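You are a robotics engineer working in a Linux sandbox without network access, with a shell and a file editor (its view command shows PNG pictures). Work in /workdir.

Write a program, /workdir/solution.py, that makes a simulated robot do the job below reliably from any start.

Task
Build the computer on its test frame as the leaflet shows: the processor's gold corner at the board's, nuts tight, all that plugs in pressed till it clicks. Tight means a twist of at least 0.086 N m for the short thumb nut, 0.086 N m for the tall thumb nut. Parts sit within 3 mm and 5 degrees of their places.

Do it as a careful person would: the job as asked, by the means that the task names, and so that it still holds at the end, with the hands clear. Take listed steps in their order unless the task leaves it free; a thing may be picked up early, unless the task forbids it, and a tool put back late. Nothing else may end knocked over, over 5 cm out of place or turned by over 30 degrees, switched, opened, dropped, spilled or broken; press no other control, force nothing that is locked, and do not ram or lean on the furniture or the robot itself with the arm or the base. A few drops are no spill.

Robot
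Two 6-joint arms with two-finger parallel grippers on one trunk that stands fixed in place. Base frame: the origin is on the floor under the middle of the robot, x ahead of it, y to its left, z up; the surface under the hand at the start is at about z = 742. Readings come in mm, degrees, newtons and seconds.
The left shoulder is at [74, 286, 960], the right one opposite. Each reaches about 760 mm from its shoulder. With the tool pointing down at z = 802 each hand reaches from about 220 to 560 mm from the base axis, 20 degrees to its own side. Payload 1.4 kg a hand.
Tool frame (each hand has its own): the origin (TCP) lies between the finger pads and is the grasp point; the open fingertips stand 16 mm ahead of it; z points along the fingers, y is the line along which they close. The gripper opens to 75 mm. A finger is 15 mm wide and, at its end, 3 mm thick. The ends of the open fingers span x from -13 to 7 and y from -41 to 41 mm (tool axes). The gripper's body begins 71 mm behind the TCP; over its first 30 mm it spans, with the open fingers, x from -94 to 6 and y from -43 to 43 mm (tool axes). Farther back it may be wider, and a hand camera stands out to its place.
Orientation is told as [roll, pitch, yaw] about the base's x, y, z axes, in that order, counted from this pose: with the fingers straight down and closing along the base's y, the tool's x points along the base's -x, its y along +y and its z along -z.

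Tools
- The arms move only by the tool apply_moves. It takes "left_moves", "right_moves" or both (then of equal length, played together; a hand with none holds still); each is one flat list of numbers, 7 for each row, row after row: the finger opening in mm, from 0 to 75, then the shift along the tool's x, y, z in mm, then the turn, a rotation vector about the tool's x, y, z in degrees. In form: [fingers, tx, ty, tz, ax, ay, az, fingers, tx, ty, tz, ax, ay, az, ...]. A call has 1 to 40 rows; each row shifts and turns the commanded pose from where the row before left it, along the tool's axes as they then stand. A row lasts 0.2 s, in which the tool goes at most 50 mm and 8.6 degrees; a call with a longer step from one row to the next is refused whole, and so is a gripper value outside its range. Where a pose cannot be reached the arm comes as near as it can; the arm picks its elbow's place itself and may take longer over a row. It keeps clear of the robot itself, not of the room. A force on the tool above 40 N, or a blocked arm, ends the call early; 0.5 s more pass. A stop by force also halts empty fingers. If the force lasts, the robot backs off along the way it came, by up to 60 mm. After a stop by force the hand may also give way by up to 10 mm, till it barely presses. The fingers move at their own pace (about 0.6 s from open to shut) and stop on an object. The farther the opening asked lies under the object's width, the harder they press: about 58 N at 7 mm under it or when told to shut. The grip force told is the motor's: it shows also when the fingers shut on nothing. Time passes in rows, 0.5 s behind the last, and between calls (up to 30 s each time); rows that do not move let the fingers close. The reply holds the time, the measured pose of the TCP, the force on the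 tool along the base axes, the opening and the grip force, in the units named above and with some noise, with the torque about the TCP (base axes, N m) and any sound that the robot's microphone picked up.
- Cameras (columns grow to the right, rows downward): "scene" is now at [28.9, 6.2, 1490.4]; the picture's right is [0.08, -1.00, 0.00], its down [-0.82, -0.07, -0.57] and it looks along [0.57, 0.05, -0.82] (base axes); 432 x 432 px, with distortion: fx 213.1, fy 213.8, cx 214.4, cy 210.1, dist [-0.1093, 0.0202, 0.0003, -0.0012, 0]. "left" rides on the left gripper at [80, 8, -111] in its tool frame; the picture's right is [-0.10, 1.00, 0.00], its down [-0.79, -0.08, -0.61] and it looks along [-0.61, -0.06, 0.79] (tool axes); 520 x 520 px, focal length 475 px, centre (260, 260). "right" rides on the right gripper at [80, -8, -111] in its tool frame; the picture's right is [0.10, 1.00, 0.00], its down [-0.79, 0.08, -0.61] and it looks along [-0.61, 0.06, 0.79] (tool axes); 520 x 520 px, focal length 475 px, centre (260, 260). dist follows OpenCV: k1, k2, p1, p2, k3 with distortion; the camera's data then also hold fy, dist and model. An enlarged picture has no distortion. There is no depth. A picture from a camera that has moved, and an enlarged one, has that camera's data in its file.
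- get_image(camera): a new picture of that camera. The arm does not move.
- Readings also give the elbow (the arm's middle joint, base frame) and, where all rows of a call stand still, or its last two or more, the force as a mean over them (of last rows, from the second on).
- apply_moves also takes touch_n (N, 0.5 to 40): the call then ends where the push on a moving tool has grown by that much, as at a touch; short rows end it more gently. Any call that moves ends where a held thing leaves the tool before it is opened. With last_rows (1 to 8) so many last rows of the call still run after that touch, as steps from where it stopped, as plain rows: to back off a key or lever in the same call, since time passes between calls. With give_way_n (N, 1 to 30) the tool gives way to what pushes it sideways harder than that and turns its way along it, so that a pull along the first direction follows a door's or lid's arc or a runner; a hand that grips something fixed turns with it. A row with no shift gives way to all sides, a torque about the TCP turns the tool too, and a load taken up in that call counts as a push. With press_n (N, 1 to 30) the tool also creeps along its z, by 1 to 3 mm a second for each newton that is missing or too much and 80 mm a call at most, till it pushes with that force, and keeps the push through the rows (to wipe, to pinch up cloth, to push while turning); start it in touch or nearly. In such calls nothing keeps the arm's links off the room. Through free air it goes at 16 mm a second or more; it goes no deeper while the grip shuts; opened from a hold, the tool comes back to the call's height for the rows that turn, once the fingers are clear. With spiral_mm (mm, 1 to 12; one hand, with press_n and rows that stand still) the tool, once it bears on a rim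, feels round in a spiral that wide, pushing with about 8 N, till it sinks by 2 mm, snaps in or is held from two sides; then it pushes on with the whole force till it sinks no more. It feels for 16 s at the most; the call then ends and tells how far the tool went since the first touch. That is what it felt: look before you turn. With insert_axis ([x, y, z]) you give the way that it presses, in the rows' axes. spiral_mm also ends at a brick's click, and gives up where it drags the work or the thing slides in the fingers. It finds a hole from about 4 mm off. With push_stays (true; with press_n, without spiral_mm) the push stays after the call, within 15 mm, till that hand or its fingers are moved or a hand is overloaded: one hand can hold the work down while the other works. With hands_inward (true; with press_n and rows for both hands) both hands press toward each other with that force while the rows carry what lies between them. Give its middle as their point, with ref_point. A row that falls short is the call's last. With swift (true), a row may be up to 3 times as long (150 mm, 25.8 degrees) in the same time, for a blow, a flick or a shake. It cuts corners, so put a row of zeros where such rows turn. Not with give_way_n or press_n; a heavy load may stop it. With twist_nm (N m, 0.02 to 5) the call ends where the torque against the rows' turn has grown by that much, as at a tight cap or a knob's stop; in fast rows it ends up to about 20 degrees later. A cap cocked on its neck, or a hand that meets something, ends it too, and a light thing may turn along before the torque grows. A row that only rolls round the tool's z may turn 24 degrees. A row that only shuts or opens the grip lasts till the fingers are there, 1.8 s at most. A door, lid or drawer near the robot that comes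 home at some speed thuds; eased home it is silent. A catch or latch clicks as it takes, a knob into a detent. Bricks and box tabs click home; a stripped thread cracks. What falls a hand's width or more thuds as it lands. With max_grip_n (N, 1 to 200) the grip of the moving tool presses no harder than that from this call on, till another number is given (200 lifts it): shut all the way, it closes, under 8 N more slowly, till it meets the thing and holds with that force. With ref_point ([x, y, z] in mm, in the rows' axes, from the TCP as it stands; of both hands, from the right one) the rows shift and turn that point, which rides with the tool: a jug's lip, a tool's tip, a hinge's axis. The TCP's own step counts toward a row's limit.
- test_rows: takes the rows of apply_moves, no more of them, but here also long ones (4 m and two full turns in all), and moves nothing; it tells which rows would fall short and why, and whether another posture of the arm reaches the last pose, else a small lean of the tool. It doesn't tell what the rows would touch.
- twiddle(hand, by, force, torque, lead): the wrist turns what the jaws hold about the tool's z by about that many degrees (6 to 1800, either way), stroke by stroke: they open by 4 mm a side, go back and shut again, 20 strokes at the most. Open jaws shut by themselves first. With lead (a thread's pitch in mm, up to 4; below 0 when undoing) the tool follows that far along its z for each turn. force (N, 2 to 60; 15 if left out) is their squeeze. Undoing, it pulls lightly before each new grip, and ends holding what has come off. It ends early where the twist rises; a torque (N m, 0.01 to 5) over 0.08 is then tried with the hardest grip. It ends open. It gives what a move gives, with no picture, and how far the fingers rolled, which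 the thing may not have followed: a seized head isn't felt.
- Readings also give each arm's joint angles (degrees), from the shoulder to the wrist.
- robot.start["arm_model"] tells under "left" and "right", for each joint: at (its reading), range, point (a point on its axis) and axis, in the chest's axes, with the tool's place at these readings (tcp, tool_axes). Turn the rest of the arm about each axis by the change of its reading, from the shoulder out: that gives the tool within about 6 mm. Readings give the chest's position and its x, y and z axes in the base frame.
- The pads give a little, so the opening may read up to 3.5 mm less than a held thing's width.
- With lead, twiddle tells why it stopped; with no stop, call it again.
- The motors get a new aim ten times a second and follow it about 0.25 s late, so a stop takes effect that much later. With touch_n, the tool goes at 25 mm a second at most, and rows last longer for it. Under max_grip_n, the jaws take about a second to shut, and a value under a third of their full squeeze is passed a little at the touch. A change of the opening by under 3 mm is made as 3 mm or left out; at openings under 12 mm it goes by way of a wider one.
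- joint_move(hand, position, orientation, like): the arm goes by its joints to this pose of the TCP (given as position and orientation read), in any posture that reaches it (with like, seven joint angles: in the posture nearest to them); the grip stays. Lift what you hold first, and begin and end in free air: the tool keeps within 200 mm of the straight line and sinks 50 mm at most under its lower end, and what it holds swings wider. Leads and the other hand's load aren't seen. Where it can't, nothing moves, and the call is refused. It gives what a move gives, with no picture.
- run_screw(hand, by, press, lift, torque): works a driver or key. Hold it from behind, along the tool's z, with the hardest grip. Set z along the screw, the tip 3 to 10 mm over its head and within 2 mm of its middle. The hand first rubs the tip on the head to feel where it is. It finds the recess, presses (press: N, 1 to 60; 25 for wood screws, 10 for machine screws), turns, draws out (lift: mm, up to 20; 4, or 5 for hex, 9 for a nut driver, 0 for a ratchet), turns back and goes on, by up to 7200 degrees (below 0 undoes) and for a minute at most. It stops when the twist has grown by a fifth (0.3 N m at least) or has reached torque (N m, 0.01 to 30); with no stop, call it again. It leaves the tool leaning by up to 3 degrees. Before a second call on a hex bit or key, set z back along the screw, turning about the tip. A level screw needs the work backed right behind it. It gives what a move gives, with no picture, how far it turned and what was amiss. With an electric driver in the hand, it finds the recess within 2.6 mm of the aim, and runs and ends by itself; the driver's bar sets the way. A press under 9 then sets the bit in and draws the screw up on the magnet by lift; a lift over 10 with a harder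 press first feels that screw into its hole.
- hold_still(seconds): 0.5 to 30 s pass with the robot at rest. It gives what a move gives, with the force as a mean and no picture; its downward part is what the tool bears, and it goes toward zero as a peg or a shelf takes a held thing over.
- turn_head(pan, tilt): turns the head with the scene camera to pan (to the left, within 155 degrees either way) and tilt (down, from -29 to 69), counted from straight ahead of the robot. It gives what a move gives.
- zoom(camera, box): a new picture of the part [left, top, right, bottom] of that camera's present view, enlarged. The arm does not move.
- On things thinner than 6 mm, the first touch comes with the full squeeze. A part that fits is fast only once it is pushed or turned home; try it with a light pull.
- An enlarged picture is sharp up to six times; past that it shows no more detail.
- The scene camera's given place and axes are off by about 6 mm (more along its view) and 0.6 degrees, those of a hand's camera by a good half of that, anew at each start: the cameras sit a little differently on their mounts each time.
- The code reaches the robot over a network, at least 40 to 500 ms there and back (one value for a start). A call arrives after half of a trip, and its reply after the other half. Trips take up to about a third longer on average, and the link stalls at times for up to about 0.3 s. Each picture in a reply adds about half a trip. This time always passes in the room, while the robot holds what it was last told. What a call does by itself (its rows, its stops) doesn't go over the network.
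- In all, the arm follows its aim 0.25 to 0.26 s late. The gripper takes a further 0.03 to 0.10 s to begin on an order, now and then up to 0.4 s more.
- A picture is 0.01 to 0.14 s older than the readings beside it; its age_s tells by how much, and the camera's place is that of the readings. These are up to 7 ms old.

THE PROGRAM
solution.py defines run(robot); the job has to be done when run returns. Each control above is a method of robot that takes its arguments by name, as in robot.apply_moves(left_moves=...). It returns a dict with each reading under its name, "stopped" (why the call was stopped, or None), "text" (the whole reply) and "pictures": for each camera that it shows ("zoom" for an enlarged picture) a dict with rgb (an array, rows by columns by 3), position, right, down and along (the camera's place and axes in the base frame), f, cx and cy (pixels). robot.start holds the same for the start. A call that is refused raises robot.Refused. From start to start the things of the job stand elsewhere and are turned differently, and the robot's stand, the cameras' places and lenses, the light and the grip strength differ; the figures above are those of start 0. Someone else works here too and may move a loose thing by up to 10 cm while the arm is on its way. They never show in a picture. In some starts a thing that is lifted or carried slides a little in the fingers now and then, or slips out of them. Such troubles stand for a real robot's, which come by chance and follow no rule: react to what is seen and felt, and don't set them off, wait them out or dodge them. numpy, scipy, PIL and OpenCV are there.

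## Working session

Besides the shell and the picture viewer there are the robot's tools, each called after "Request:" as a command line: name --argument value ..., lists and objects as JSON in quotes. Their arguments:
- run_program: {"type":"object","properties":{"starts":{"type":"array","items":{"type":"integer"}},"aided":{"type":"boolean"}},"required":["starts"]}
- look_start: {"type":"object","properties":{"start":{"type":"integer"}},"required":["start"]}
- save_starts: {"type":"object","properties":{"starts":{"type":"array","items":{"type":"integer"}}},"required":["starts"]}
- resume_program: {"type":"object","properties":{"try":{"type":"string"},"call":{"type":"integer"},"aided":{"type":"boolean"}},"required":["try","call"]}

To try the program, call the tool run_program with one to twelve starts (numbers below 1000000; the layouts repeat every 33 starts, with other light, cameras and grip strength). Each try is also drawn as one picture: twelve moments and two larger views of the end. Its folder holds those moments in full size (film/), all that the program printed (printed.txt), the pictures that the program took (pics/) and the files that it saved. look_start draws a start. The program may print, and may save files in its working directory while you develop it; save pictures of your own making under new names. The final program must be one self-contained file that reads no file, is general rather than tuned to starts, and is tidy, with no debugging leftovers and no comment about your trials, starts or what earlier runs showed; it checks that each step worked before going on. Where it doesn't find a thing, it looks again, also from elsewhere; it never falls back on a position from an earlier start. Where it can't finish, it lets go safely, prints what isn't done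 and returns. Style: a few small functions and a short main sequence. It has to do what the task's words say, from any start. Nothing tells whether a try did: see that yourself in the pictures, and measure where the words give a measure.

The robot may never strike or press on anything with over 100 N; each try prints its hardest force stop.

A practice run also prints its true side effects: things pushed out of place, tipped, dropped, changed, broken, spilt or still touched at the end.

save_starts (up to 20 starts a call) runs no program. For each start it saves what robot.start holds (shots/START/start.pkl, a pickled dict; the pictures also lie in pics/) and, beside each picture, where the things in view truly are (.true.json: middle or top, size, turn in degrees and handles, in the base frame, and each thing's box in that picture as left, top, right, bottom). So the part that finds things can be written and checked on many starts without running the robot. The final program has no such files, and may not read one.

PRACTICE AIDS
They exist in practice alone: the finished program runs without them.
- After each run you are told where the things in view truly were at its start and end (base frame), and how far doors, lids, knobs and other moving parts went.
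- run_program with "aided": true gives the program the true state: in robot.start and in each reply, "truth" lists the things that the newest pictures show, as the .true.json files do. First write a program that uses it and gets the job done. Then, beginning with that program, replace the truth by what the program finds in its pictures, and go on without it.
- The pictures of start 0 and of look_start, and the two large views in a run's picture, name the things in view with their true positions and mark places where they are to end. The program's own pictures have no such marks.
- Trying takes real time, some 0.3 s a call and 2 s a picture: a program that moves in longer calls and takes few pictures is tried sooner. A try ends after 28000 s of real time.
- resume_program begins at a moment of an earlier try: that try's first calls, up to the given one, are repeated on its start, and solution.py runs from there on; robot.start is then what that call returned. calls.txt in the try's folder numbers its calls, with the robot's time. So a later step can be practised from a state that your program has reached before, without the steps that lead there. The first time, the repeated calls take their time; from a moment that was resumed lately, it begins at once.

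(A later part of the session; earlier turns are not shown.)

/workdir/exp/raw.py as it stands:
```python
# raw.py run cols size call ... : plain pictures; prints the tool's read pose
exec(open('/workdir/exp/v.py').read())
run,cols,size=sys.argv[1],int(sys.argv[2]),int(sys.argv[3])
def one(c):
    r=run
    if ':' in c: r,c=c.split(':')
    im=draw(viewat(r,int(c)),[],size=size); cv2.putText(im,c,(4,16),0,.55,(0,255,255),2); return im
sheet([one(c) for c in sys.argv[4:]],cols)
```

```bash
cd /workdir; ls runs/039_start26 runs/038_start82 | head -60; cat exp/dev.py; cat exp/lst.py; grep -h -o ".\{0,80\}out of reach.\{0,260\}" -r runs/03[0-8]*/*.txt 2>/dev/null | sed 's/[0-9.]\+/N/g' | sort | uniq -c | sort -rn | head -20
```

```text
runs/038_start82:
calls.txt
film
film.png
pics
printed.txt
seen.pkl
solution.py
state_0.pkl
state_1.pkl
state_10.pkl
state_11.pkl
state_12.pkl
state_13.pkl
state_14.pkl
state_15.pkl
state_16.pkl
state_17.pkl
state_18.pkl
state_19.pkl
state_2.pkl
state_3.pkl
state_4.pkl
state_5.pkl
state_6.pkl
state_7.pkl
state_8.pkl
state_9.pkl
state_s.pkl
trace.txt

runs/039_start26:
calls.txt
film
film.png
pics
printed.txt
solution.py


# ================= development shim (not part of the final program)
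import pickle, time, traceback, base64, zlib, io, sys
np.set_printoptions(precision=1, suppress=True, linewidth=250)
class DEV: calls=0; seen=[]; trace=open('trace.txt','w'); now=0; truth={}; bench=None
def note(*a):
    print('%d t%.0f'%(DEV.calls,DEV.now),*[round(x,2) if isinstance(x,float) else x for x in a],file=DEV.trace,flush=True)
_call=Bench.call
def _logged(self,name,**k):
    DEV.calls+=1; r=_call(self,name,**k); DEV.now=r.get('time_s',DEV.now)
    if 'left_position' in r:
        for a in self.arms: a.force=np.array(r[a.side+'_contact_force'])
        extra=[l for l in r['text'].split('\n') if l and not l.startswith(('time_s','left_','right_','chest','head'))]
        arms=[a for a in self.arms if a.side+'_moves' in k or k.get('hand')==a.side]
        note('   .',name[:5],*['%s n%d p%s F%s g%.1f d%s'%(a.side[0],len(k.get(a.side+'_moves',[]))//7,a.place(),a.force,a.gap,a.aim-a.joints) if 0 else '%s n%d p%s F%s g%.1f'%(a.side[0],len(k.get(a.side+'_moves',[]))//7,a.place(),a.force,a.gap) for a in arms],*extra)
    for t in r.get('truth') or []: DEV.truth.setdefault(t['name'],[]).append((DEV.calls,t))
    return r
Bench.call=_logged
_picture=Bench.picture
def _pic(self,*a,**k):
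    v=_picture(self,*a,**k); v.call=DEV.calls; return v
Bench.picture=_pic
_observe=World.observe
def _obs(self,thing,*views,**k):
    camera=views[0].camera; before=inv(camera.pose())@thing.pose(); t=time.time(); s=_observe(self,thing,*views,**k)
    note('   ~',getattr(views[0],'call',0),thing.name,*['-' if a is None else '%.2f%s'%(m,'' if a else '!') for a,m in zip(s,self.merits)],step_to(camera.pose()@before,thing.pose()),'%.1fs'%(time.time()-t))
    for v,a,m in zip(views,s,self.merits):
        DEV.seen.append(dict(call=getattr(v,'call',0),name=thing.name,support=a and m,camera=v.camera.pose(),poses=[(t.name,t.pose()) for t in self.things if t.solids],hands=[(t.pose(),t.gap) for t in self.things if isinstance(t,Hand)],pose=thing.pose()))
    return s
World.observe=_obs
def save_state(bench,tag):
    th=bench.world.things; ix={id(t):i for i,t in enumerate(th)}
    st=dict(calls=DEV.calls,doubt=bench.world.doubt,lenses={n:{k:v for k,v in l.items() if k!='rgb'} for n,l in bench.lenses.items()},
        things=[{k:(('T',ix[id(v)]) if isinstance(v,Thing) else v) for k,v in vars(t).items() if k not in('world','bench','kind','solids','states')}|{'has':bool(t.solids)} for t in th],
        extra={k:v for k,v in vars(bench).items() if isinstance(v,(int,float,str,bool))})
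    pickle.dump(st,open('state_%s.pkl'%tag,'wb')); note('STATE',tag)
def restore_state(robot,st):
    robot.start.setdefault('pictures',{}); bench=Bench(robot); th=bench.world.things; bench.lenses=st['lenses']; bench.world.doubt=st['doubt'].copy(); DEV.calls=st['calls']; vars(bench).update(st['extra'])
    shapes={'table':TABLE,'frame':FRAME,'left tray':LEFT_TRAY,'right tray':RIGHT_TRAY,'chest':CHEST}
    for t,d in zip(th,st['things']):
        for k,v in d.items():
            if k=='has': t.solids=(t.kind.solids if isinstance(t,Part) else shapes[t.name]) if v else None
            else: setattr(t,k,th[v[1]] if isinstance(v,tuple) and v[0]=='T' else v)
    return bench
def finish():
    pickle.dump(dict(seen=DEV.seen,truth=DEV.truth),open('seen.pkl','wb'))
# lst.py run from to : hand pictures with the read tool pose
exec(open('/workdir/exp/v.py').read())
run,a,b=sys.argv[1],int(sys.argv[2]),int(sys.argv[3]); out=[]
L=[l.split() for l in open(f'/workdir/runs/{run}/calls.txt')]; C=[l for l in L if l[-1] in('zoom','get_image')]
F=sorted(glob.glob(f'/workdir/runs/{run}/pics/*.json'),key=lambda f:int(os.path.basename(f).split('_')[0]))[-len(C):]
for l,f in zip(C,F):
    if a<=int(l[0])<=b and (len(sys.argv)>4 or l[-1]=='get_image'):
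        j=json.load(open(f)); j=j.get('camera',j) if isinstance(j.get('camera'),dict) else j
        if j['position'][2]>1400: continue
        T=View({**j,'rgb':np.zeros((9,9,3))}).told; side=os.path.basename(f).split('_')[1][:-5]; P=T@inv(MOUNT[side if side!='zoom' else 'left'])
        out.append('%s%s t%d %s/%d'%(l[0],side[0],float(l[1]),','.join('%.0f'%v for v in P[:3,3]),180-tilt_of(P)))
print(' | '.join(out))
     10 N tN TROUBLE a pose was out of reach
      2 N tN FAILED N a pose was out of reach
      2 N a pose was out of reach
      1 N tN    N apply l nN p[N N N] F[N N  N] gN left hand out of reach, approached as far as the arm can: row N (row N: the arm would meet the robot's body; short by N mm and N degrees) left joints allow a turn about the tool's z of: [N, -N]
      1 N tN    N apply l nN p[N N N] F[N  N N] gN left hand out of reach, approached as far as the arm can: row N (row N: the arm would meet the robot's body; short by N mm and N degrees) left joints allow a turn about the tool's z of: [N, -N]
      1 N tN    N apply l nN p[N N N] F[-N  N  N] gN left hand out of reach, approached as far as the arm can: row N (row N: the arm would meet the robot's body; short by N mm and N degrees) left joints allow a turn about the tool's z of: [N, N]
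      1 N tN    N apply l nN p[N N N] F[ N -N -N] gN left hand out of reach, approached as far as the arm can: row N (row N: the arm would meet the other arm; short by N mm and N degrees) left joints allow a turn about the tool's z of: [N, -N]
      1 N tN    N apply l nN p[N N N] F[ N -N  N] gN left hand out of reach, approached as far as the arm can: row N (row N: the arm would meet the robot's body; short by N mm and N degrees) left joints allow a turn about the tool's z of: [N, -N]
      1 N tN    N apply l nN p[N N N ] F[-N -N  N] gN left hand out of reach, approached as far as the arm can: row N (row N: the arm would meet the robot's body; short by N mm and N degrees) left joints allow a turn about the tool's z of: [N, N]
      1 N tN    N apply l nN p[N N N ] F[-N  N   N] gN left hand out of reach, approached as far as the arm can: row N (row N: the arm would meet the robot's body; short by N mm and N degrees) left joints allow a turn about the tool's z of: [N, N]
      1 N tN    N apply l nN p[N  N N] F[-N  N  N] gN left hand out of reach, approached as far as the arm can: row N (row N: the arm can't take that pose from this posture; short by N mm and N degrees) left joints allow a turn about the tool's z of: [N, -N]
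      1 N tN    N apply l nN p[N  N N] F[ N -N -N] gN left hand out of reach, approached as far as the arm can: row N (row N: the arm can't take that pose from this posture; short by N mm and N degrees) left joints allow a turn about the tool's z of: [N, -N]
      1 N tN    N apply l nN p[N  N N ] F[-N  N  N] gN left hand out of reach, approached as far as the arm can: row N (row N: the arm would meet the robot's body; short by N mm and N degrees) left joints allow a turn about the tool's z of: [N, N]
      1 N tN    N apply l nN p[N  N N ] F[ N  N -N] gN left hand out of reach, approached as far as the arm can: row N (row N: the arm would meet the robot's body; short by N mm and N degrees) left joints allow a turn about the tool's z of: [N, -N]
      1  tN    N apply l nN p[ N -N  N] F[-N  N N] gN left hand out of reach, approached as far as the arm can: row N (row N: the arm would meet the robot's body; short by N mm and N degrees) left joints allow a turn about the tool's z of: [N, -N]
```

```bash
cd /workdir; grep -h "out of reach, app" -r runs/*/trace.txt | sed 's/.*apply//' | cut -c1-330 | tail -50; echo; cat runs/039_start26*/printed.txt | tail -30 | cut -c1-300; ls /tmp/*.py; ls exp
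```

```text
 l n3 p[303.4 123.3 765.6] F[ 4.8  0.1 -0.1] g8.5 r n3 p[315.1 -57.4 769.2] F[-4.7 -4.7  0.1] g14.0 left hand out of reach, approached as far as the arm can: row 2 (row 2: the arm would meet the other arm; short by 18.0 mm and 4.0 degrees) left joints allow a turn about the tool's z of: [70.0, 0.0] right joints allow a turn abou
 l n2 p[ 147.3  514.  1028.4] F[-3.5 -3.9 -4.4] g74.2 left hand out of reach, approached as far as the arm can: row 2 (row 2: joint 4 at its end (1 is at the shoulder); short by 12.0 mm and 0.0 degrees) left joints allow a turn about the tool's z of: [50.0, -110.0]
 r n2 p[ 150.1 -516.2 1031.3] F[-0.1  1.3 -1.8] g74.6 right hand out of reach, approached as far as the arm can: row 2 (row 2: joint 4 at its end (1 is at the shoulder); short by 6.0 mm and 0.0 degrees) right joints allow a turn about the tool's z of: [110.0, -60.0]
 l n4 p[309.4 122.8 768.3] F[ 6.7 -0.4  0.5] g8.5 left hand out of reach, approached as far as the arm can: row 1 (row 1: the arm would meet the other arm; short by 7.0 mm and 1.0 degrees) left joints allow a turn about the tool's z of: [0.0, -170.0]
 l n4 p[339.  -88.2 804.7] F[-0.5  2.5  8.7] g17.0 left hand out of reach, approached as far as the arm can: row 2 (row 2: the arm would meet the robot's body; short by 7.0 mm and 1.0 degrees) left joints allow a turn about the tool's z of: [0.0, -50.0]
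 l n3 p[339.4 -88.  804.5] F[ 0.4  1.  11.2] g17.0 left hand out of reach, approached as far as the arm can: row 1 (row 1: the arm would meet the robot's body; short by 17.0 mm and 1.0 degrees) left joints allow a turn about the tool's z of: [0.0, -50.0]
 l n3 p[339.4 -88.  804.5] F[ 0.4  0.8 11.3] g17.0 left hand out of reach, approached as far as the arm can: row 1 (row 1: the arm would meet the robot's body; short by 17.0 mm and 1.0 degrees) left joints allow a turn about the tool's z of: [0.0, -50.0]
 l n3 p[339.4 -87.9 804.6] F[-1.3  3.   9.8] g17.0 left hand out of reach, approached as far as the arm can: row 1 (row 1: the arm would meet the robot's body; short by 16.0 mm and 1.0 degrees) left joints allow a turn about the tool's z of: [0.0, -50.0]
 l n3 p[339.4 -87.9 804.6] F[-1.5  2.  11. ] g17.0 left hand out of reach, approached as far as the arm can: row 1 (row 1: the arm would meet the robot's body; short by 17.0 mm and 1.0 degrees) left joints allow a turn about the tool's z of: [0.0, -50.0]
 l n5 p[354.8 259.9 814.7] F[ 0.5  0.2 -0.5] g20.7 left hand out of reach, approached as far as the arm can: row 5 (row 5: the arm would meet the other arm; short by 12.0 mm and 0.0 degrees) left joints allow a turn about the tool's z of: [220.0, -20.0]
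 r n6 p[392.6 165.9 836.8] F[ 0.2 -0.7 -6. ] g40.3 right hand out of reach, approached as far as the arm can: row 3 (row 3: the arm would meet the other arm; short by 6.0 mm and 0.0 degrees) right joints allow a turn about the tool's z of: [50.0, 0.0]
 r n6 p[307.  -31.6 871.6] F[1.4 0.4 0.5] g20.4 right hand out of reach, approached as far as the arm can: row 5 (row 5: the arm would meet the robot's body; short by 4.0 mm and 1.0 degrees) right joints allow a turn about the tool's z of: [20.0, 0.0]
 r n4 p[ 406.6 -112.6  832.2] F[ 1.8 -0.1 22.5] g5.9 right hand out of reach, approached as far as the arm can: row 2 (row 2: the arm would meet the robot's body; short by 7.0 mm and 1.0 degrees) right joints allow a turn about the tool's z of: [0.0, -150.0]
 l n4 p[ 364.4 -191.   823.9] F[-1.1  2.1 14.7] g14.1 left hand out of reach, approached as far as the arm can: row 3 (row 3: the arm would meet the robot's body; short by 8.0 mm and 1.0 degrees) left joints allow a turn about the tool's z of: [160.0, 0.0]
 l n4 p[ 363.8 -191.2  823.9] F[-0.3  0.4 14.5] g14.1 left hand out of reach, approached as far as the arm can: row 4 (row 4: the arm would meet the robot's body; short by 8.0 mm and 1.0 degrees) left joints allow a turn about the tool's z of: [180.0, 0.0]
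 l n27 p[189.2 319.3 856.6] F[ 1.3 -1.   2.6] g31.0 left hand out of reach, approached as far as the arm can: row 26 (row 26: the arm would meet the robot's body; short by 19.0 mm and 0.0 degrees) left joints allow a turn about the tool's z of: [50.0, -40.0]
 l n18 p[183.2 315.8 865.2] F[10.1 -1.   7.9] g31.0 left hand out of reach, approached as far as the arm can: row 17 (row 17: the arm would meet the robot's body; short by 21.0 mm and 0.0 degrees) left joints allow a turn about the tool's z of: [40.0, -40.0]
 l n19 p[185.7 321.1 866.9] F[ 3.3 -0.6  5.4] g30.7 left hand out of reach, approached as far as the arm can: row 18 (row 18: the arm would meet the robot's body; short by 24.0 mm and 0.0 degrees) left joints allow a turn about the tool's z of: [40.0, -30.0]
 l n18 p[191.8 318.1 855.5] F[1.4 0.8 1.5] g30.7 left hand out of reach, approached as far as the arm can: row 17 (row 17: the arm would meet the robot's body; short by 22.0 mm and 0.0 degrees) left joints allow a turn about the tool's z of: [60.0, -50.0]
 r n22 p[ 226.7 -361.7  861.8] F[-0.8  0.3  2.7] g71.0 right hand out of reach, approached as far as the arm can: row 20 (row 20: the arm would meet the robot's body; short by 5.0 mm and 0.0 degrees) right joints allow a turn about the tool's z of: [130.0, -130.0]
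 r n28 p[ 228.1 -362.7  834.1] F[ 1.4  0.8 -2.9] g58.7 right hand out of reach, approached as far as the arm can: row 2 (row 2: the arm would meet the robot's body; short by 13.0 mm and 0.0 degrees) right joints allow a turn about the tool's z of: [130.0, -130.0]
 l n4 p[ 321.6 -148.8  790.8] F[-0.7  1.1 11.4] g2.0 left hand out of reach, approached as far as the arm can: row 1 (row 1: the arm would meet the robot's body; short by 6.0 mm and 1.0 degrees) left joints allow a turn about the tool's z of: [60.0, -50.0]
 l n31 p[136.5 -22.  954.5] F[ 0.6 -1.6 -0.4] g75.0 left hand out of reach, approached as far as the arm can: row 29 (row 29: the arm would meet the robot's body; short by 16.0 mm and 2.0 degrees) left joints allow a turn about the tool's z of: [150.0, -30.0]
 l n31 p[136.3 -19.5 966.3] F[ 1.   0.4 -0.1] g75.0 left hand out of reach, approached as far as the arm can: row 29 (row 29: the arm would meet the robot's body; short by 17.0 mm and 2.0 degrees) left joints allow a turn about the tool's z of: [140.0, -30.0]
 r n24 p[ 99.6  -4.9 943.9] F[-1.3 -1.9 -4. ] g17.2 right hand out of reach, approached as far as the arm can: row 4 (row 4: the arm would meet the robot's body; short by 11.0 mm and 1.0 degrees) right joints allow a turn about the tool's z of: [0.0, -90.0]
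 r n34 p[ 191.1 -270.2  922.5] F[ 0.4 -0.8  0.8] g74.5 right hand out of reach, approached as far as the arm can: row 16 (row 16: the arm would meet the robot's body; short by 5.0 mm and 6.0 degrees) right joints allow a turn about the tool's z of: [110.0, -90.0] stops so far: 3, the hardest at 41 N
 l n32 p[236.5 370.7 807.9] F[0.9 0.  1.4] g21.5 left hand out of reach, approached as far as the arm can: row 32 (row 32: the arm would meet the robot's body; short by 5.0 mm and 0.0 degrees) left joints allow a turn about the tool's z of: [200.0, -10.0]
 l n25 p[211.8 296.9 845. ] F[-0.4 -0.3  0.8] g74.8 left hand out of reach, approached as far as the arm can: row 24 (row 24: the arm would meet the robot's body; short by 15.0 mm and 0.0 degrees) left joints allow a turn about the tool's z of: [120.0, 0.0]
 l n24 p[212.6 297.1 840.3] F[-1.3  1.9  1.9] g74.8 left hand out of reach, approached as far as the arm can: row 23 (row 23: the arm would meet the robot's body; short by 6.0 mm and 0.0 degrees) left joints allow a turn about the tool's z of: [120.0, 0.0]
 l n32 p[209.4 325.7 846.5] F[ 1.1 -1.2  0.6] g26.9 left hand out of reach, approached as far as the arm can: row 25 (row 25: the arm would meet the robot's body; short by 23.0 mm and 2.0 degrees) left joints allow a turn about the tool's z of: [60.0, -180.0]
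 l n33 p[209.  346.2 809. ] F[ 0.4  0.9 -0.2] g21.1 left hand out of reach, approached as far as the arm can: row 4 (row 4: the arm would meet the robot's body; short by 4.0 mm and 6.0 degrees) left joints allow a turn about the tool's z of: [50.0, -140.0]
 l n4 p[ 310.1 -138.9  793.3] F[-1.9  2.6 13.5] g2.0 left hand out of reach, approached as far as the arm can: row 3 (row 3: the arm would meet the robot's body; short by 4.0 mm and 1.0 degrees) left joints allow a turn about the tool's z of: [80.0, -60.0]
 l n5 p[338.9 260.5 818.3] F[ 0.6 -0.5 -1.8] g20.5 left hand out of reach, approached as far as the arm can: row 5 (row 5: the arm would meet the other arm; short by 13.0 mm and 0.0 degrees) left joints allow a turn about the tool's z of: [220.0, -20.0]
 l n19 p[194.4 315.2 836. ] F[-3.4  1.   2.9] g39.4 left hand out of reach, approached as far as the arm can: row 19 (row 19: the arm would meet the robot's body; short by 12.0 mm and 0.0 degrees) left joints allow a turn about the tool's z of: [60.0, 0.0]
 l n22 p[189.2 311.7 862.3] F[0.  1.4 2.9] g39.4 left hand out of reach, approached as far as the arm can: row 21 (row 21: the arm would meet the robot's body; short by 13.0 mm and 0.0 degrees) left joints allow a turn about the tool's z of: [70.0, -10.0]
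 l n21 p[186.  314.4 862. ] F[-0.5  0.3  3.1] g39.4 left hand out of reach, approached as far as the arm can: row 20 (row 20: the arm would meet the robot's body; short by 11.0 mm and 0.0 degrees) left joints allow a turn about the tool's z of: [10.0, 0.0]
 l n16 p[348.1  36.4 792.6] F[-0.5  0.9  0.3] g30.0 left hand out of reach, approached as far as the arm can: row 1 (row 1: the arm can't take that pose from this posture; short by 0.0 mm and 3.0 degrees) left joints allow a turn about the tool's z of: [10.0, -220.0]
 l n16 p[459.2  69.9 825.3] F[ 0.2 -0.1 -0.7] g30.0 left hand out of reach, approached as far as the arm can: row 1 (row 1: the arm can't take that pose from this posture; short by 0.0 mm and 3.0 degrees) left joints allow a turn about the tool's z of: [20.0, -220.0]

Trying again: the finned cooler has slipped out of the hand.
Trying again: the left hand is caught.
Trying again: the left hand is caught.
Trying again: the left hand is caught.
Trying again: the left hand is caught.
Trying again: the left hand is caught.
Trying again: the left hand is caught.
Stopped: the left hand is caught. Not fitted: main board, processor, boot stick, wireless card, coin cell, memory module, memory module, graphics card, solid state drive, solid state drive, aerial, aerial, power supply, cooler fan, finned cooler, tall thumb nut, tall thumb nut, short thumb nut, shor
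/tmp/a.py
/tmp/at.py
/tmp/at2.py
/tmp/b.py
/tmp/b2.py
/tmp/b3.py
/tmp/c.py
/tmp/d.py
/tmp/e.py
/tmp/e1.py
/tmp/e2.py
/tmp/e3.py
/tmp/e4.py
/tmp/f.py
/tmp/g.py
/tmp/h.py
/tmp/i.py
/tmp/r21.py
/tmp/r27.py
/tmp/t.py
/tmp/tc.py
/tmp/tw.py
/tmp/var_b.py
/tmp/var_c.py
/tmp/var_d.py
/tmp/var_e.py
/tmp/w.py
ba.py
base.py
build.py
cases.pkl
cases.py
dev.py
drop.py
drops_a.pkl
drops_b.pkl
e1.py
e2.py
e3.py
e4.py
e5.py
e6.py
ed.py
fake.py
final_v13.py
fing.pkl
fk.sh
ho.py
ins
lay0.pkl
lay1.pkl
lay10.pkl
lay11.pkl
lay12.pkl
lay13.pkl
lay14.pkl
lay15.pkl
lay16.pkl
lay17.pkl
lay18.pkl
lay19.pkl
lay2.pkl
lay3.pkl
lay4.pkl
lay5.pkl
lay6.pkl
lay7.pkl
lay8.pkl
lay9.pkl
lst.py
ltray.pkl
mkcal.py
mkcases.py
mod1.py
mod2.py
ms.py
mv.py
new0.pkl
new1.pkl
new10.pkl
new11.pkl
new2.pkl
new3.pkl
new4.pkl
new5.pkl
new6.pkl
new7.pkl
new8.pkl
new9.pkl
off.py
p1.py
par.sh
pb.py
pecks.py
pk.py
poses.pkl
probe_pts.pkl
r1.py
r2.py
r3.py
r4.py
r5.py
r6.py
r7.py
r8.py
raw.py
replay.py
rp.py
rp_watch.py
rpa.sh
rpall.sh
rs.py
rtray.pkl
scam.pkl
show.py
slips.py
sol_028.py
src_v1
src_v10
src_v11
src_v12
src_v13
src_v2
src_v3
src_v4
src_v5
src_v6
src_v7
src_v8
src_v9
st.py
sum.py
t_cal.py
t_cand.py
t_drop.py
t_dropview.py
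t_fake.py
t_noway.py
t_plan.py
t_shove.py
t_spot.py
t_survey.py
t_survey.sh
t_twin.py
te.py
tr.sh
tt.py
u.py
v.py
wt.py
```

```bash
cd /workdir; cat /tmp/r21.py; echo ------; cat /tmp/r27.py; echo ------; cat exp/replay.py; echo -----; cat exp/v.py; grep -n "CHEST\|MAST\|MAT_DEPTH =\|TABLE =" src/20_models.py; cat src/10_geom.py | sed -n 1,70p
```

```text
exec(open('/workdir/exp/replay.py').read())
run='039_start21'; b=rebuilt(run,(379,-73,-89.5),17,1239); L,R=b.arms; part,parent,seat=step_of(b,17); ims=[]
for c in (1240,1242,1244):
    v=view_of(b,run,c,L,28.3); print(c,b.world.observe(part,v),b.world.merits)
L.gap=16; part.hand_to(L); part.loosen((.8,2,.8,3,1,3),L.pose(),L.place()); t=inv(part.local)
y=np.sign(t[1,1])*Y; z=unit(t[:3,2]*[1,0,1]); t[:3,:3]=np.c_[np.cross(y,z),y,z]; t[1,3]=0
b.world.impose(part,L,L.pose()@inv(t),(50,.15,50,.4,50,.4),L.pose()@shift(z=8)); L.load=part; g=part.local
part.loosen((.5,.1,.5,.3,1,.3),L.pose(),L.place())
for c,a,gap in ((1249,L,16),(1251,R,75)):
    b.picture=lambda arm: view_of(b,run,c,arm,gap); b.look(a)
for cs in ((1252,1253),(1255,1256),(0,1265),(1269,1270)):
    V={a:view_of(b,run,c,a,gp) for a,c,gp in zip((R,L),cs,(75 if cs[0]<1260 else 19,16)) if c}; b.picture=lambda arm,p: V[arm]
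    s=b.examine(list(V),part,*((parent,seat) if cs[1]<1260 else ())); print(cs,len(s),b.world.merits,'in hand',step_to(g,part.local),'off',step_to(seat,inv(parent.pose())@part.pose()),L.joints)
    ims+=[overlay(v,[part,parent,L]) for v in V.values()]
sheet(ims,4,'/tmp/n.png')
ims=[]
for cs in ((1252,1253),(1255,1256),(1269,1270),(1279,1280),(1310,1311),(1320,1321),(1331,1332),(1362,1363)):
    V=[view_of(b,run,c,a,gp) for a,c,gp in zip((R,L),cs,(28,16))]
    A=np.zeros((3,3)); B=0
    for v in V:
        d=unit(v.rays(v.size/2)); M=np.eye(3)-np.outer(d,d); A+=M; B=B+M@v.pose[:3,3]
    print(cs,'believed',apply(inv(L.pose()),np.linalg.solve(A,B)),'replay',apply(part.local,STICK.middle),[(round(v.f),(260-v.centre*475/v.f).round()) for v in V])
    if cs[0]>1270: ims+=[overlay(v,[part,L,R],320) for v in V]
sheet(ims,5)
------
exec(open('/workdir/exp/replay.py').read())
run='039_start27'; b=rebuilt(run,(420,-90,0),6,520); L,R=b.arms; part,parent,seat=step_of(b,6); ims=[]
for c in (521,523,525):
    v=view_of(b,run,c,L,15); print(c,b.world.observe(part,v),b.world.merits)
L.gap=2; part.hand_to(L); part.loosen((.8,2,.8,3,1,3),L.pose(),L.place()); t=inv(part.local); print(t)
y=np.sign(t[0,1])*X; z=unit(t[:3,2]*[0,1,1]); t[:3,:3]=np.c_[np.cross(y,z),y,z]; t[0,3]=0
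b.world.impose(part,L,L.pose()@inv(t),(50,.15,50,.4,50,.4),L.pose()@shift(z=8)); L.load=part; g=part.local
part.loosen((.5,.1,.5,.3,1,.3),L.pose(),L.place())
for c,a,gap in ((530,L,2),(532,R,75)):
    b.picture=lambda arm: view_of(b,run,c,arm,gap); b.look(a)
for cs in ((533,534),(536,537),(542,543)):
    V={R:view_of(b,run,cs[0],R,75),L:view_of(b,run,cs[1],L,2)}; b.picture=lambda arm,p: V[arm]
    s=b.examine([R,L],part,parent,seat); print(cs,len(s),b.world.merits,'in hand',step_to(g,part.local),'off',step_to(seat,inv(parent.pose())@part.pose()),L.joints)
    ims+=[overlay(v,[part,parent,L]) for v in V.values()]
sheet(ims,3)
------
# semi-replay of a run without a trace:  b=rebuilt(run,(x,y,yaw) of the frame's middle,step,call)
exec(open('/workdir/exp/st.py').read())
def listing(run):
    L=[l.split() for l in open(f'/workdir/runs/{run}/calls.txt')]; C=[int(l[0]) for l in L if l[-1] in('zoom','get_image')]
    F=sorted(glob.glob(f'/workdir/runs/{run}/pics/*.png'),key=lambda f:int(os.path.basename(f).split('_')[0]))[-len(C):]
    return dict(zip(C,F))
def pic(f):
    j=json.load(open(f[:-4]+'.json')); j=j.get('camera',j) if isinstance(j.get('camera'),dict) else j
    return {**j,'rgb':np.ascontiguousarray(cv2.imread(f)[...,::-1])}
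def rebuilt(run,end,step,call,n=14):
    class Fake: start=globals()['start'](0)
    b=Bench(Fake()); P=listing(run); b.head.settle(None,View(pic(P[2])).told,(5,5,8,.6,.6,.6))
    wide=[(c,b.arms['right' in f]) for c,f in P.items() if 'left' in f or 'right' in f]
    b.overview=lambda: mosaic([pic(P[c]) for c in P if 2<c<wide[0][0]],b.head)
    keep=globals()['spot'],Arm.park; globals()['spot']=lambda *a,**k:0; Arm.park=lambda s:0; survey(b); globals()['spot'],Arm.park=keep
    def look(c,a,gap):
        b.picture=lambda arm: view_of(b,run,c,arm,gap)
        try: b.look(a)
        except Trouble as t: print(c,t)
    for c,a in wide[:6]: look(c,a,75)
    b.frame.settle(None,shift(end[0],end[1],749.6)@turn(z=end[2])@shift(-1.4),(7,7,.5,.05,.05,1))
    for a in b.arms: a.checks=9
    for i in range(step):
        p,parent,seat=step_of(b,i); p.put(parent,seat,(.5,.5,.2,.05,.05,.25)); p.fitted=True
    for c,a in [w for w in wide if w[0]<=call][-n:]: look(c,a,20)
    return b
def overlay(v,things,size=400):
    v.pose=v.camera.pose(); return draw(v,[x for t in things for x in t.bodies()],[],size=size,spacing=6)
-----
# offline helpers on top of the src files
import sys,pickle,glob,time,json,os
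sys.path.insert(0,'/workdir/exp')
for _f in sorted(glob.glob('/workdir/src/[1-8]*.py')): exec(compile(open(_f).read(),_f,'exec'))
np.set_printoptions(precision=2,suppress=True,linewidth=200)
def load(run): return pickle.load(open(f'/workdir/runs/{run}/log.pkl','rb'))
def start(s): return pickle.load(open(f'/workdir/shots/{s}/start.pkl','rb'))
def pose_rpy(p,o):
    M=shift(*p); M[:3,:3]=Rotation.from_euler('xyz',o,degrees=True).as_matrix()@np.diag([-1.,1,-1]); return M
def logviews(run):
    out=[]
    for i,e in enumerate(load(run)):
        if e['name'] in('get_image','zoom') and e['args']['camera']!='scene':
            v=View(list(e['r']['pictures'].values())[0]); v.side=e['args']['camera']; s=e['state']; v.raw=list(e['r']['pictures'].values())[0]['rgb']
            v.gap=s[v.side+'_finger_gap']; v.q=np.array(s[v.side+'_joint angles'])[[0,1,3,4,5,6]]; v.i=i; v.zoomed=e['name']=='zoom'; v.run=run
            v.key=(run,out[-1].key[1] if v.zoomed else i); out.append(v)
    return out
def synth(v,scene,step=1):
    u=np.stack(np.meshgrid(np.arange(0,v.size[0],step),np.arange(0,v.size[1],step)),-1).astype(float)
    return cast(v,scene,u.reshape(-1,2))[2].reshape(u.shape[0],-1,3).clip(0,255).astype(np.uint8)
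def draw(v,bodies,others=(),k=2,flip=True,crop=None,gamma=.75,spacing=4,size=None):
    im=getattr(v,'raw',v.rgb); im=(255*(np.float32(im)/255)**gamma).astype(np.uint8)[...,::-1]
    p=v.project(outline(v,bodies,others,spacing)[0])[0] if bodies else np.zeros((0,2))
    x0,y0,w=0,0,int(v.size[0])
    if crop is not None:
        c,w=crop; x0,y0=[int(np.clip(a-w/2,0,n-w)) for a,n in zip(c,v.size)]
    if size: k=size/w
    im=np.ascontiguousarray(im[y0:y0+w,x0:x0+w]); im=cv2.resize(im,(int(round(im.shape[1]*k)),int(round(im.shape[0]*k))),interpolation=cv2.INTER_CUBIC)
    for q in (p-[x0,y0]+.5)*k-.5: cv2.circle(im,tuple(int(a*16) for a in q),12,(255,0,255),-1,cv2.LINE_AA,4)
    return np.ascontiguousarray(im[::-1,::-1]) if flip else im
def sheet(ims,cols,path='/tmp/m.png'):
    ims=list(ims)
    while len(ims)%cols: ims.append(ims[0]*0)
    cv2.imwrite(path,np.vstack([np.hstack(ims[i:i+cols]) for i in range(0,len(ims),cols)]))
class Light:
    def __init__(s,points,colour): s.points=np.array(points,float); s.colour=colour
    def moved(s,pose): return Light(apply(pose,s.points),s.colour)
def light(build,*a):
    global Solid
    keep,Solid=Solid,Light
    try: return build(*a)
    finally: Solid=keep
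def adjust(build,P,sig,views,bodies_of,group_of,group_pose,group_sig,reaches=(6,4,3,3),others_of=lambda v:[],spacing=5):
    """build(P)->dict name->solids; bodies_of(v)->[(name,pose)] in the group frame; v.pose = group_pose[g] @ v.base"""
    names=[k for k in P if sig(k)>0]; P0=dict(P); P=dict(P); G=sorted(set(map(group_of,views))); n=len(names); tot={g:np.zeros(6) for g in G}
    for reach in reaches:
        M=build(P); pts={k:np.concatenate([s.points for s in m]) for k,m in M.items()}
        D={k:np.zeros(p.shape+(n,)) for k,p in pts.items()}; E={}
        for j,nm in enumerate(names):
            for k,m in light(build,{**P,nm:P[nm]+.01}).items(): D[k][...,j]=(np.concatenate([s.points for s in m])-pts[k])/.01
        for k,m in M.items(): E[k]=np.concatenate([s.edges+o for s,o in zip(m,np.cumsum([0]+[len(s.points) for s in m]))])
        data=[]
        for v in views:
            g=group_of(v); v.pose=group_pose[g]@v.base; bl=bodies_of(v)
            for bi,(k,pose) in enumerate(bl):
                p,nr,col,kn,_=outline(v,[(M[k],pose)],[(M[a],b) for j,(a,b) in enumerate(bl) if j!=bi]+others_of(v),spacing)
                if len(p)<3: continue
                l=apply(inv(pose),p); A,B=pts[k][E[k][:,0]],pts[k][E[k][:,1]]; d=B-A
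                t=(((l[:,None]-A)*d).sum(2)/(d*d).sum(1)).clip(0,1); e=norm(A+t[...,None]*d-l[:,None],axis=2).argmin(1); t=t[np.arange(len(e)),e][:,None,None]
                dp=(1-t)*D[k][E[k][e,0]]+t*D[k][E[k][e,1]]
                s=slopes(v,p,nr,v.pose[:3,3]); off,q=edge_evidence(v,v.project(p)[0],nr,col,kn,reach)
                data.append((G.index(g),np.c_[np.einsum('ni,nij->nj',s[:,:3]@pose[:3,:3],dp),-s],off,q))
        x=np.zeros(n+6*len(G)); pr=np.r_[[1/sig(k)**2 for k in names],np.tile(1/np.square(group_sig),len(G))]; x0=np.r_[[P[k]-P0[k] for k in names],np.concatenate([tot[g] for g in G])]
        for width in np.geomspace(reach*.6,1,5):
            H=np.diag(pr); b=-pr*x0; sup=[]
            for gi,J,off,q in data:
                ix=np.r_[:n,n+6*gi:n+6*gi+6]; w=q/(1+((off-(J@x[ix])[:,None])/width)**2)**2; be=w.argmax(1); r=np.arange(len(be)); w=w[r,be]
                W=J.T*w/(width**2*max(2,len(w)/80)); H[np.ix_(ix,ix)]+=W@J; b[ix]+=W@off[r,be]; sup.append(w)
            x=np.linalg.solve(H,b)
        for j,k in enumerate(names): P[k]+=x[j]
        done=set()
        for v in views:
            g=group_of(v)
            if g in done: continue
            done.add(g); i=G.index(g); s=x[n+6*i:n+6*i+6]; group_pose[g]=about(v.pose[:3,3],s)@group_pose[g]; tot[g]+=s
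        print('support %.3f'%np.concatenate(sup).mean(),end=' ')
    for v in views: v.pose=group_pose[group_of(v)]@v.base
    sd=np.sqrt(np.diag(inv(H))[:n]); print('\n'+' '.join('%s=%.2f(%.2f)'%(k,P[k],s) for k,s in zip(names,sd)))
    return P,tot
def rectify(views,M,xr,yr,s,grid=20,z=0):
    Xg,Yg=np.meshgrid(np.arange(xr[0],xr[1],1/s),np.arange(yr[1],yr[0],-1/s)); P=apply(M,np.stack([Xg,Yg,Xg*0+z],-1)); st=[]
    for v in views:
        u,d=v.project(P); m=v.shows(u)&(d>30)&(d<450)
        if hasattr(v,'hand'):
            k=cv2.dilate((synth(v,v.hand,4)[...,0]>0).astype(np.uint8),np.ones((7,7))); m&=read_at(k,u/4)==0
        im=read_at(v.rgb,u); im[~m]=np.nan; st.append(im)
    import warnings; warnings.simplefilter('ignore'); can=np.nan_to_num(np.nanmedian(st,0)).astype(np.uint8)[...,::-1].copy()
    for x in np.arange(np.ceil(xr[0]/grid)*grid,xr[1],grid):
        cv2.putText(can,'%d'%x,(int((x-xr[0])*s)-10,12),0,.4,(0,0,255),1)
        for y in np.arange(np.ceil(yr[0]/grid)*grid,yr[1],grid): cv2.circle(can,(int(round((x-xr[0])*s)),int(round((yr[1]-y)*s))),1,(255,0,255),-1)
    for y in np.arange(np.ceil(yr[0]/grid)*grid,yr[1],grid): cv2.putText(can,'%d'%y,(0,int((yr[1]-y)*s)+4),0,.4,(0,0,255),1)
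    return can
def plot(series,w=900,h=170,title=''):
    im=np.full((h,w,3),255,np.uint8); series=[np.asarray(s,float) for s in series]; lo,hi=min(s.min() for s in series),max(s.max() for s in series); n=max(map(len,series))
    for s,c in zip(series,[(200,0,0),(0,0,220),(0,150,0),(0,0,0),(200,0,200),(0,160,200)]):
        p=np.c_[40+np.arange(len(s))*(w-45)/max(n-1,1),h-8-(s-lo)/(hi-lo+1e-9)*(h-16)]; cv2.polylines(im,[np.int32(p*16)],False,c,1,cv2.LINE_AA,4)
    cv2.putText(im,'%.1f %s'%(hi,title),(0,14),0,.45,(0,0,0),1); cv2.putText(im,'%.1f'%lo,(0,h-4),0,.45,(0,0,0),1); im[-1]=150; return im
def seen(run): return pickle.load(open(f'/workdir/runs/{run}/seen.pkl','rb'))
SHAPES={k.name:k.solids for k,_,_ in STEPS}|{'table':TABLE,'frame':FRAME,'left tray':LEFT_TRAY,'right tray':RIGHT_TRAY,'chest':CHEST}
def viewat(run,call):
    C=[int(l.split()[0]) for l in open(f'/workdir/runs/{run}/calls.txt') if l.split()[-1] in('zoom','get_image')]
    F=sorted(glob.glob(f'/workdir/runs/{run}/pics/*.png'),key=lambda f:int(os.path.basename(f).split('_')[0]))
    call=max(c for c in C if c<=call); f=F[C.index(call)-len(C)]; j=json.load(open(f[:-4]+'.json')); j=j.get('camera',j) if isinstance(j.get('camera'),dict) else j
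    rgb=cv2.imread(f)[...,::-1]; v=View({**j,'rgb':rgb}); v.raw=rgb; return v
def shot(run,call,names=None,size=520,crop=None,marks=True):
    call=max(int(l.split()[0]) for l in open(f"/workdir/runs/{run}/calls.txt") if l.split()[-1] in("zoom","get_image") and int(l.split()[0])<=call); v=viewat(run,call); e=[e for e in seen(run)['seen'] if e['call']==call]
    if not e or not marks: return draw(v,[],size=size,crop=crop)
    e=e[-1]; v.pose=e['camera']; hands=[b for P,g in e['hands'] for b in gripper(P,g)]
    B=[(SHAPES[n],P) for n,P in e['poses'] if n not in('table','chest') and (names is None or n in names)]; O=[(SHAPES[n],P) for n,P in e['poses'] if names is not None and n not in names]
    im=draw(v,B+(hands if names is None else []),O+(hands if names is not None else []),size=size,crop=crop,spacing=6); cv2.putText(im,str(call),(4,16),0,.55,(0,255,255),2); return im
_View=View
class _Cam:
    def __init__(s,p): s.p=p
    def pose(s): return s.p
class View(_View):
    def __init__(s,picture,camera=None):
        _View.__init__(s,picture,camera if hasattr(camera,'pose') else _Cam(camera))
        if s.pose is None: s.pose=s.told

Arm.force=0
49:TABLE_TOP, MAT_WIDTH, MAT_DEPTH = 742, 821, 448
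50:TABLE = (block(0, 600, -MAT_WIDTH, 0, -20, 0, MAT) + block(0, 600, 0, 400, -20, 0, (140, 140, 150))
55:CHEST_FRONT, CHEST_TOP, UNDER_CHEST, MAST = 168, 860, 772, (-45, 0)
56:CHEST = block(0, CHEST_FRONT, -436, 436, 795, CHEST_TOP, DARK) + sum((rod(60, y, 138, CHEST_TOP, 1000, DARK) for y in (-300, 300)), [])
"""Builds the computer on its test frame."""
import collections
import contextlib
import functools
import itertools
import re

import cv2
import numpy as np
from scipy.spatial import ConvexHull
from scipy.spatial.transform import Rotation

# ---------------------------------------------------------------- poses (4 x 4, mm and degrees)

inv, norm = np.linalg.inv, np.linalg.norm
X, Y, Z = np.eye(3)


def shift(x=0., y=0., z=0.):
    pose = np.eye(4)
    pose[:3, 3] = x, y, z
    return pose


def turn(x=0., y=0., z=0.):
    pose = np.eye(4)
    pose[:3, :3] = cv2.Rodrigues(np.radians([x, y, z]))[0]
    return pose


def turn_of(pose):
    return Rotation.from_matrix(pose[:3, :3]).as_rotvec(degrees=True)


def yaw_of(pose):
    return np.degrees(np.arctan2(pose[1, 0], pose[0, 0]))


def tilt_of(pose):
    return np.degrees(np.arccos(np.clip(pose[2, 2], -1, 1)))


def apply(pose, points):
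    return np.asarray(points, float) @ pose[:3, :3].T + pose[:3, 3]


def about(point, step):
    """The motion that turns by step[3:] about the point and shifts by step[:3]."""
    return shift(*(point + step[:3])) @ turn(*step[3:]) @ shift(*-point)


def step_to(a, b):
    """Shift and turn, in the outer axes, that lead from pose a to pose b."""
    return np.r_[b[:3, 3] - a[:3, 3], turn_of(b @ inv(a))]


def unit(v):
    return v / np.maximum(norm(v, axis=-1, keepdims=True), 1e-9)


# ---------------------------------------------------------------- shapes, made of convex solids

class Solid:
    def __init__(self, points, colour):
        self.points, self.colour = np.array(points, float), np.array(colour, float)
        self.box = np.array(list(itertools.product(*zip(self.points.min(0), self.points.max(0)))))
        hull = ConvexHull(self.points)
        self.planes = np.unique(hull.equations.round(5) + 0., axis=0)
        sides = np.c_[np.r_[np.eye(3), -np.eye(3)], np.r_[-self.box[-1], self.box[0]]]
        self.bounds = np.unique(np.r_[self.planes, sides.round(5) + 0.], axis=0)
```

```bash
cd /workdir; export OMP_NUM_THREADS=1; python exp/lst.py 039_start25 1040 1480 | cut -c1-2500; cat exp/st.py; sed -n 1,48p src/20_models.py | cut -c1-200 | grep -n -A3 "WRIST\|PALM\|MOUNT"; cat exp/r7.py
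```

```text
1095l t2539 316,-169,834/28 | 1097r t2548 283,-317,847/53 | 1168l t2679 319,-170,833/28 | 1170r t2688 277,-360,932/31 | 1256r t2826 336,-185,952/29 | 1258r t2833 290,2,934/18 | 1260r t2841 390,-346,944/28 | 1281r t2903 360,-292,791/23 | 1289r t2919 370,-301,815/21 | 1292r t2929 349,-327,798/40 | 1296r t2941 362,-294,798/22 | 1323l t2999 315,-159,841/27 | 1325r t3007 285,-318,842/54 | 1356r t3094 374,-382,792/17 | 1364r t3109 368,-384,812/2 | 1367r t3116 344,-415,797/40 | 1371r t3131 370,-384,797/14 | 1399l t3187 316,-170,834/28 | 1401r t3197 280,-359,930/31 | 1473r t3327 683,-387,891/47
# offline restore of a saved state:  b=restored(run,step)
exec(open('/workdir/exp/v.py').read())
def restored(run,step):
    st=pickle.load(open(f'/workdir/runs/{run}/state_{step}.pkl','rb'))
    class Fake: start=globals()['start'](0)
    b=Bench(Fake()); th=b.world.things; b.world.doubt=st['doubt'].copy()
    shapes={'table':TABLE,'frame':FRAME,'left tray':LEFT_TRAY,'right tray':RIGHT_TRAY,'chest':CHEST}
    for t,d in zip(th,st['things']):
        for k,v in d.items():
            if k=='has': t.solids=(t.kind.solids if isinstance(t,Part) else shapes[t.name]) if v else None
            else: setattr(t,k,th[v[1]] if isinstance(v,tuple) and v[0]=='T' else v)
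    return b
def parked(b):
    for a in b.arms:
        a.joints=a.aim=a.joints_at(shift(150,520*SIDE[a.side],1000)@turn(z=40*SIDE[a.side])@OVER); a.local=a.pose_at(a.joints)
def step_of(b,i):
    kind,on,seat=STEPS[i]; return next(p for p in b.parts if p.kind is kind and not p.fitted),(b.board if on else b.frame),seat

note=lambda *a: None
def view_of(b,run,call,arm,gap=75):
    v=viewat(run,call); arm.take(v.told@inv(MOUNT[arm.side])); arm.gap=gap; v.camera=arm.camera; v.pose=arm.camera.pose(); return v
def run(robot):
    bench=Bench(robot); rng=np.random.default_rng(int(abs(robot.start['left_position'][0]*1000+robot.start['left_position'][1]*7777))%100000); out=[]
    for arm in bench.arms[::-1]: arm.follow(arm.line(shift(330,400*SIDE[arm.side],1000)@OVER))
    for n in range(330):
        arm=bench.arms[n%4==3]; s=SIDE[arm.side]; arm.opening=[20,45,75][n%3]
        while True:
            if n%5<3:
                Rr=turn(*rng.normal(0,16,2),0)@turn(y=rng.uniform(0,20))@turn(z=rng.uniform(-120,120))@OVER; y=rng.uniform(-50,440)*s; z=rng.uniform(745,790) if n%2 else rng.uniform(750,900)
                P=np.array([shift(x,y,z)@Rr for x in np.linspace(320,120,33)])
            else:
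                Rr=turn(*rng.normal(0,25,2),0)@turn(z=rng.uniform(-180,180))@OVER; p=shift(rng.uniform(230,520),rng.uniform(-220,400)*s,rng.uniform(780,900))@Rr
                st=np.r_[rng.normal(0,40,2),-abs(rng.normal(0,60)),rng.normal(0,25,3)]
                P=np.array([about(p[:3,3],st*k)@p for k in np.linspace(0,1,33)])
            qs=joints_for(arm.side,P); ok=((qs>RANGES[:,0]+1)&(qs<RANGES[:,1]-1)).all(1); k=ok.argmin() if not ok.all() else 33
            qs=qs[:k]
            if k>10 and abs(np.diff(qs,axis=0)).max()<12: break
        way=np.r_[np.linspace(arm.aim,qs[0],8)[1:],qs[1:]]
        try: r=robot.test_rows(**{arm.side+'_moves':arm.rows(way)})
        except Exception as e: out.append((arm.side,arm.opening,None,str(e))); continue
        out.append((arm.side,arm.opening,way,r['text']))
    pickle.dump(out,open('body.pkl','wb')); print(out[0][3][:500]); print(out[1][3][:300])
```

```bash
cd /workdir; export OMP_NUM_THREADS=1; sed -n 56,78p src/20_models.py | cut -c1-220; python exp/raw.py 039_start25 3 420 1095 1097 1168 1399 1401 1473
```

```text
CHEST = block(0, CHEST_FRONT, -436, 436, 795, CHEST_TOP, DARK) + sum((rod(60, y, 138, CHEST_TOP, 1000, DARK) for y in (-300, 300)), [])
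TIP = 16.3


def taper(*levels):
    """A shape through rectangles that are given as (z, xs, ys)."""
    rings = [[(x, y, z) for x in xs for y in ys] for z, xs, ys in levels]
    return [Solid(a + b, SHADE) for a, b in zip(rings, rings[1:])]


# A finger as the cameras see it, and the room that it takes.
FINGER = taper((13.7, (-6, 6), (0, 2.9)), (-11.7, (-27.3, 5.6), (.6, 7.6)), (-51, (-65.5, 6.4), (3.4, 23.3)), (-70, (-84, 9), (3.4, 23.3)))
FINGER_BULK = taper((TIP, (-7, 7), (0, 3)), (10, (-9, 7), (0, 3.2)), (-11.7, (-29, 7), (.6, 7.8)), (-38, (-58, 7), (2.5, 18.5)),
                    (-48, (-82, 7), (3.4, 22.5)), (-59, (-97, 8), (3.4, 26)), (-70, (-99, 9), (3.4, 28)))
FINGERS = FINGER, placed(np.diag([1., -1, 1, 1]), FINGER)
PALM = block(-96, 11, -50, 50, -100, -70, SHADE) + taper((-47, (-80, -70), (-47, 47)), (-59, (-97, -70), (-47, 47)), (-70, (-99, -70), (-47, 47)))
WRIST = rod(-44, 0, 70, -200, -100, SHADE, sides=8) + block(0, 96, -22, 22, -128, -97, SHADE)
MOUNT = {'left': shift(80.05, 8.1, -111.3) @ turn(-28.48, -31.42, 91.8),
         'right': shift(80.35, -8.15, -111.75) @ turn(-30.56, -27.75, 81.11)}


def gripper(pose, gap):
    return [(FINGERS[0], pose @ shift(y=gap / 2)), (FINGERS[1], pose @ shift(y=-gap / 2)), (PALM, pose)]
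```

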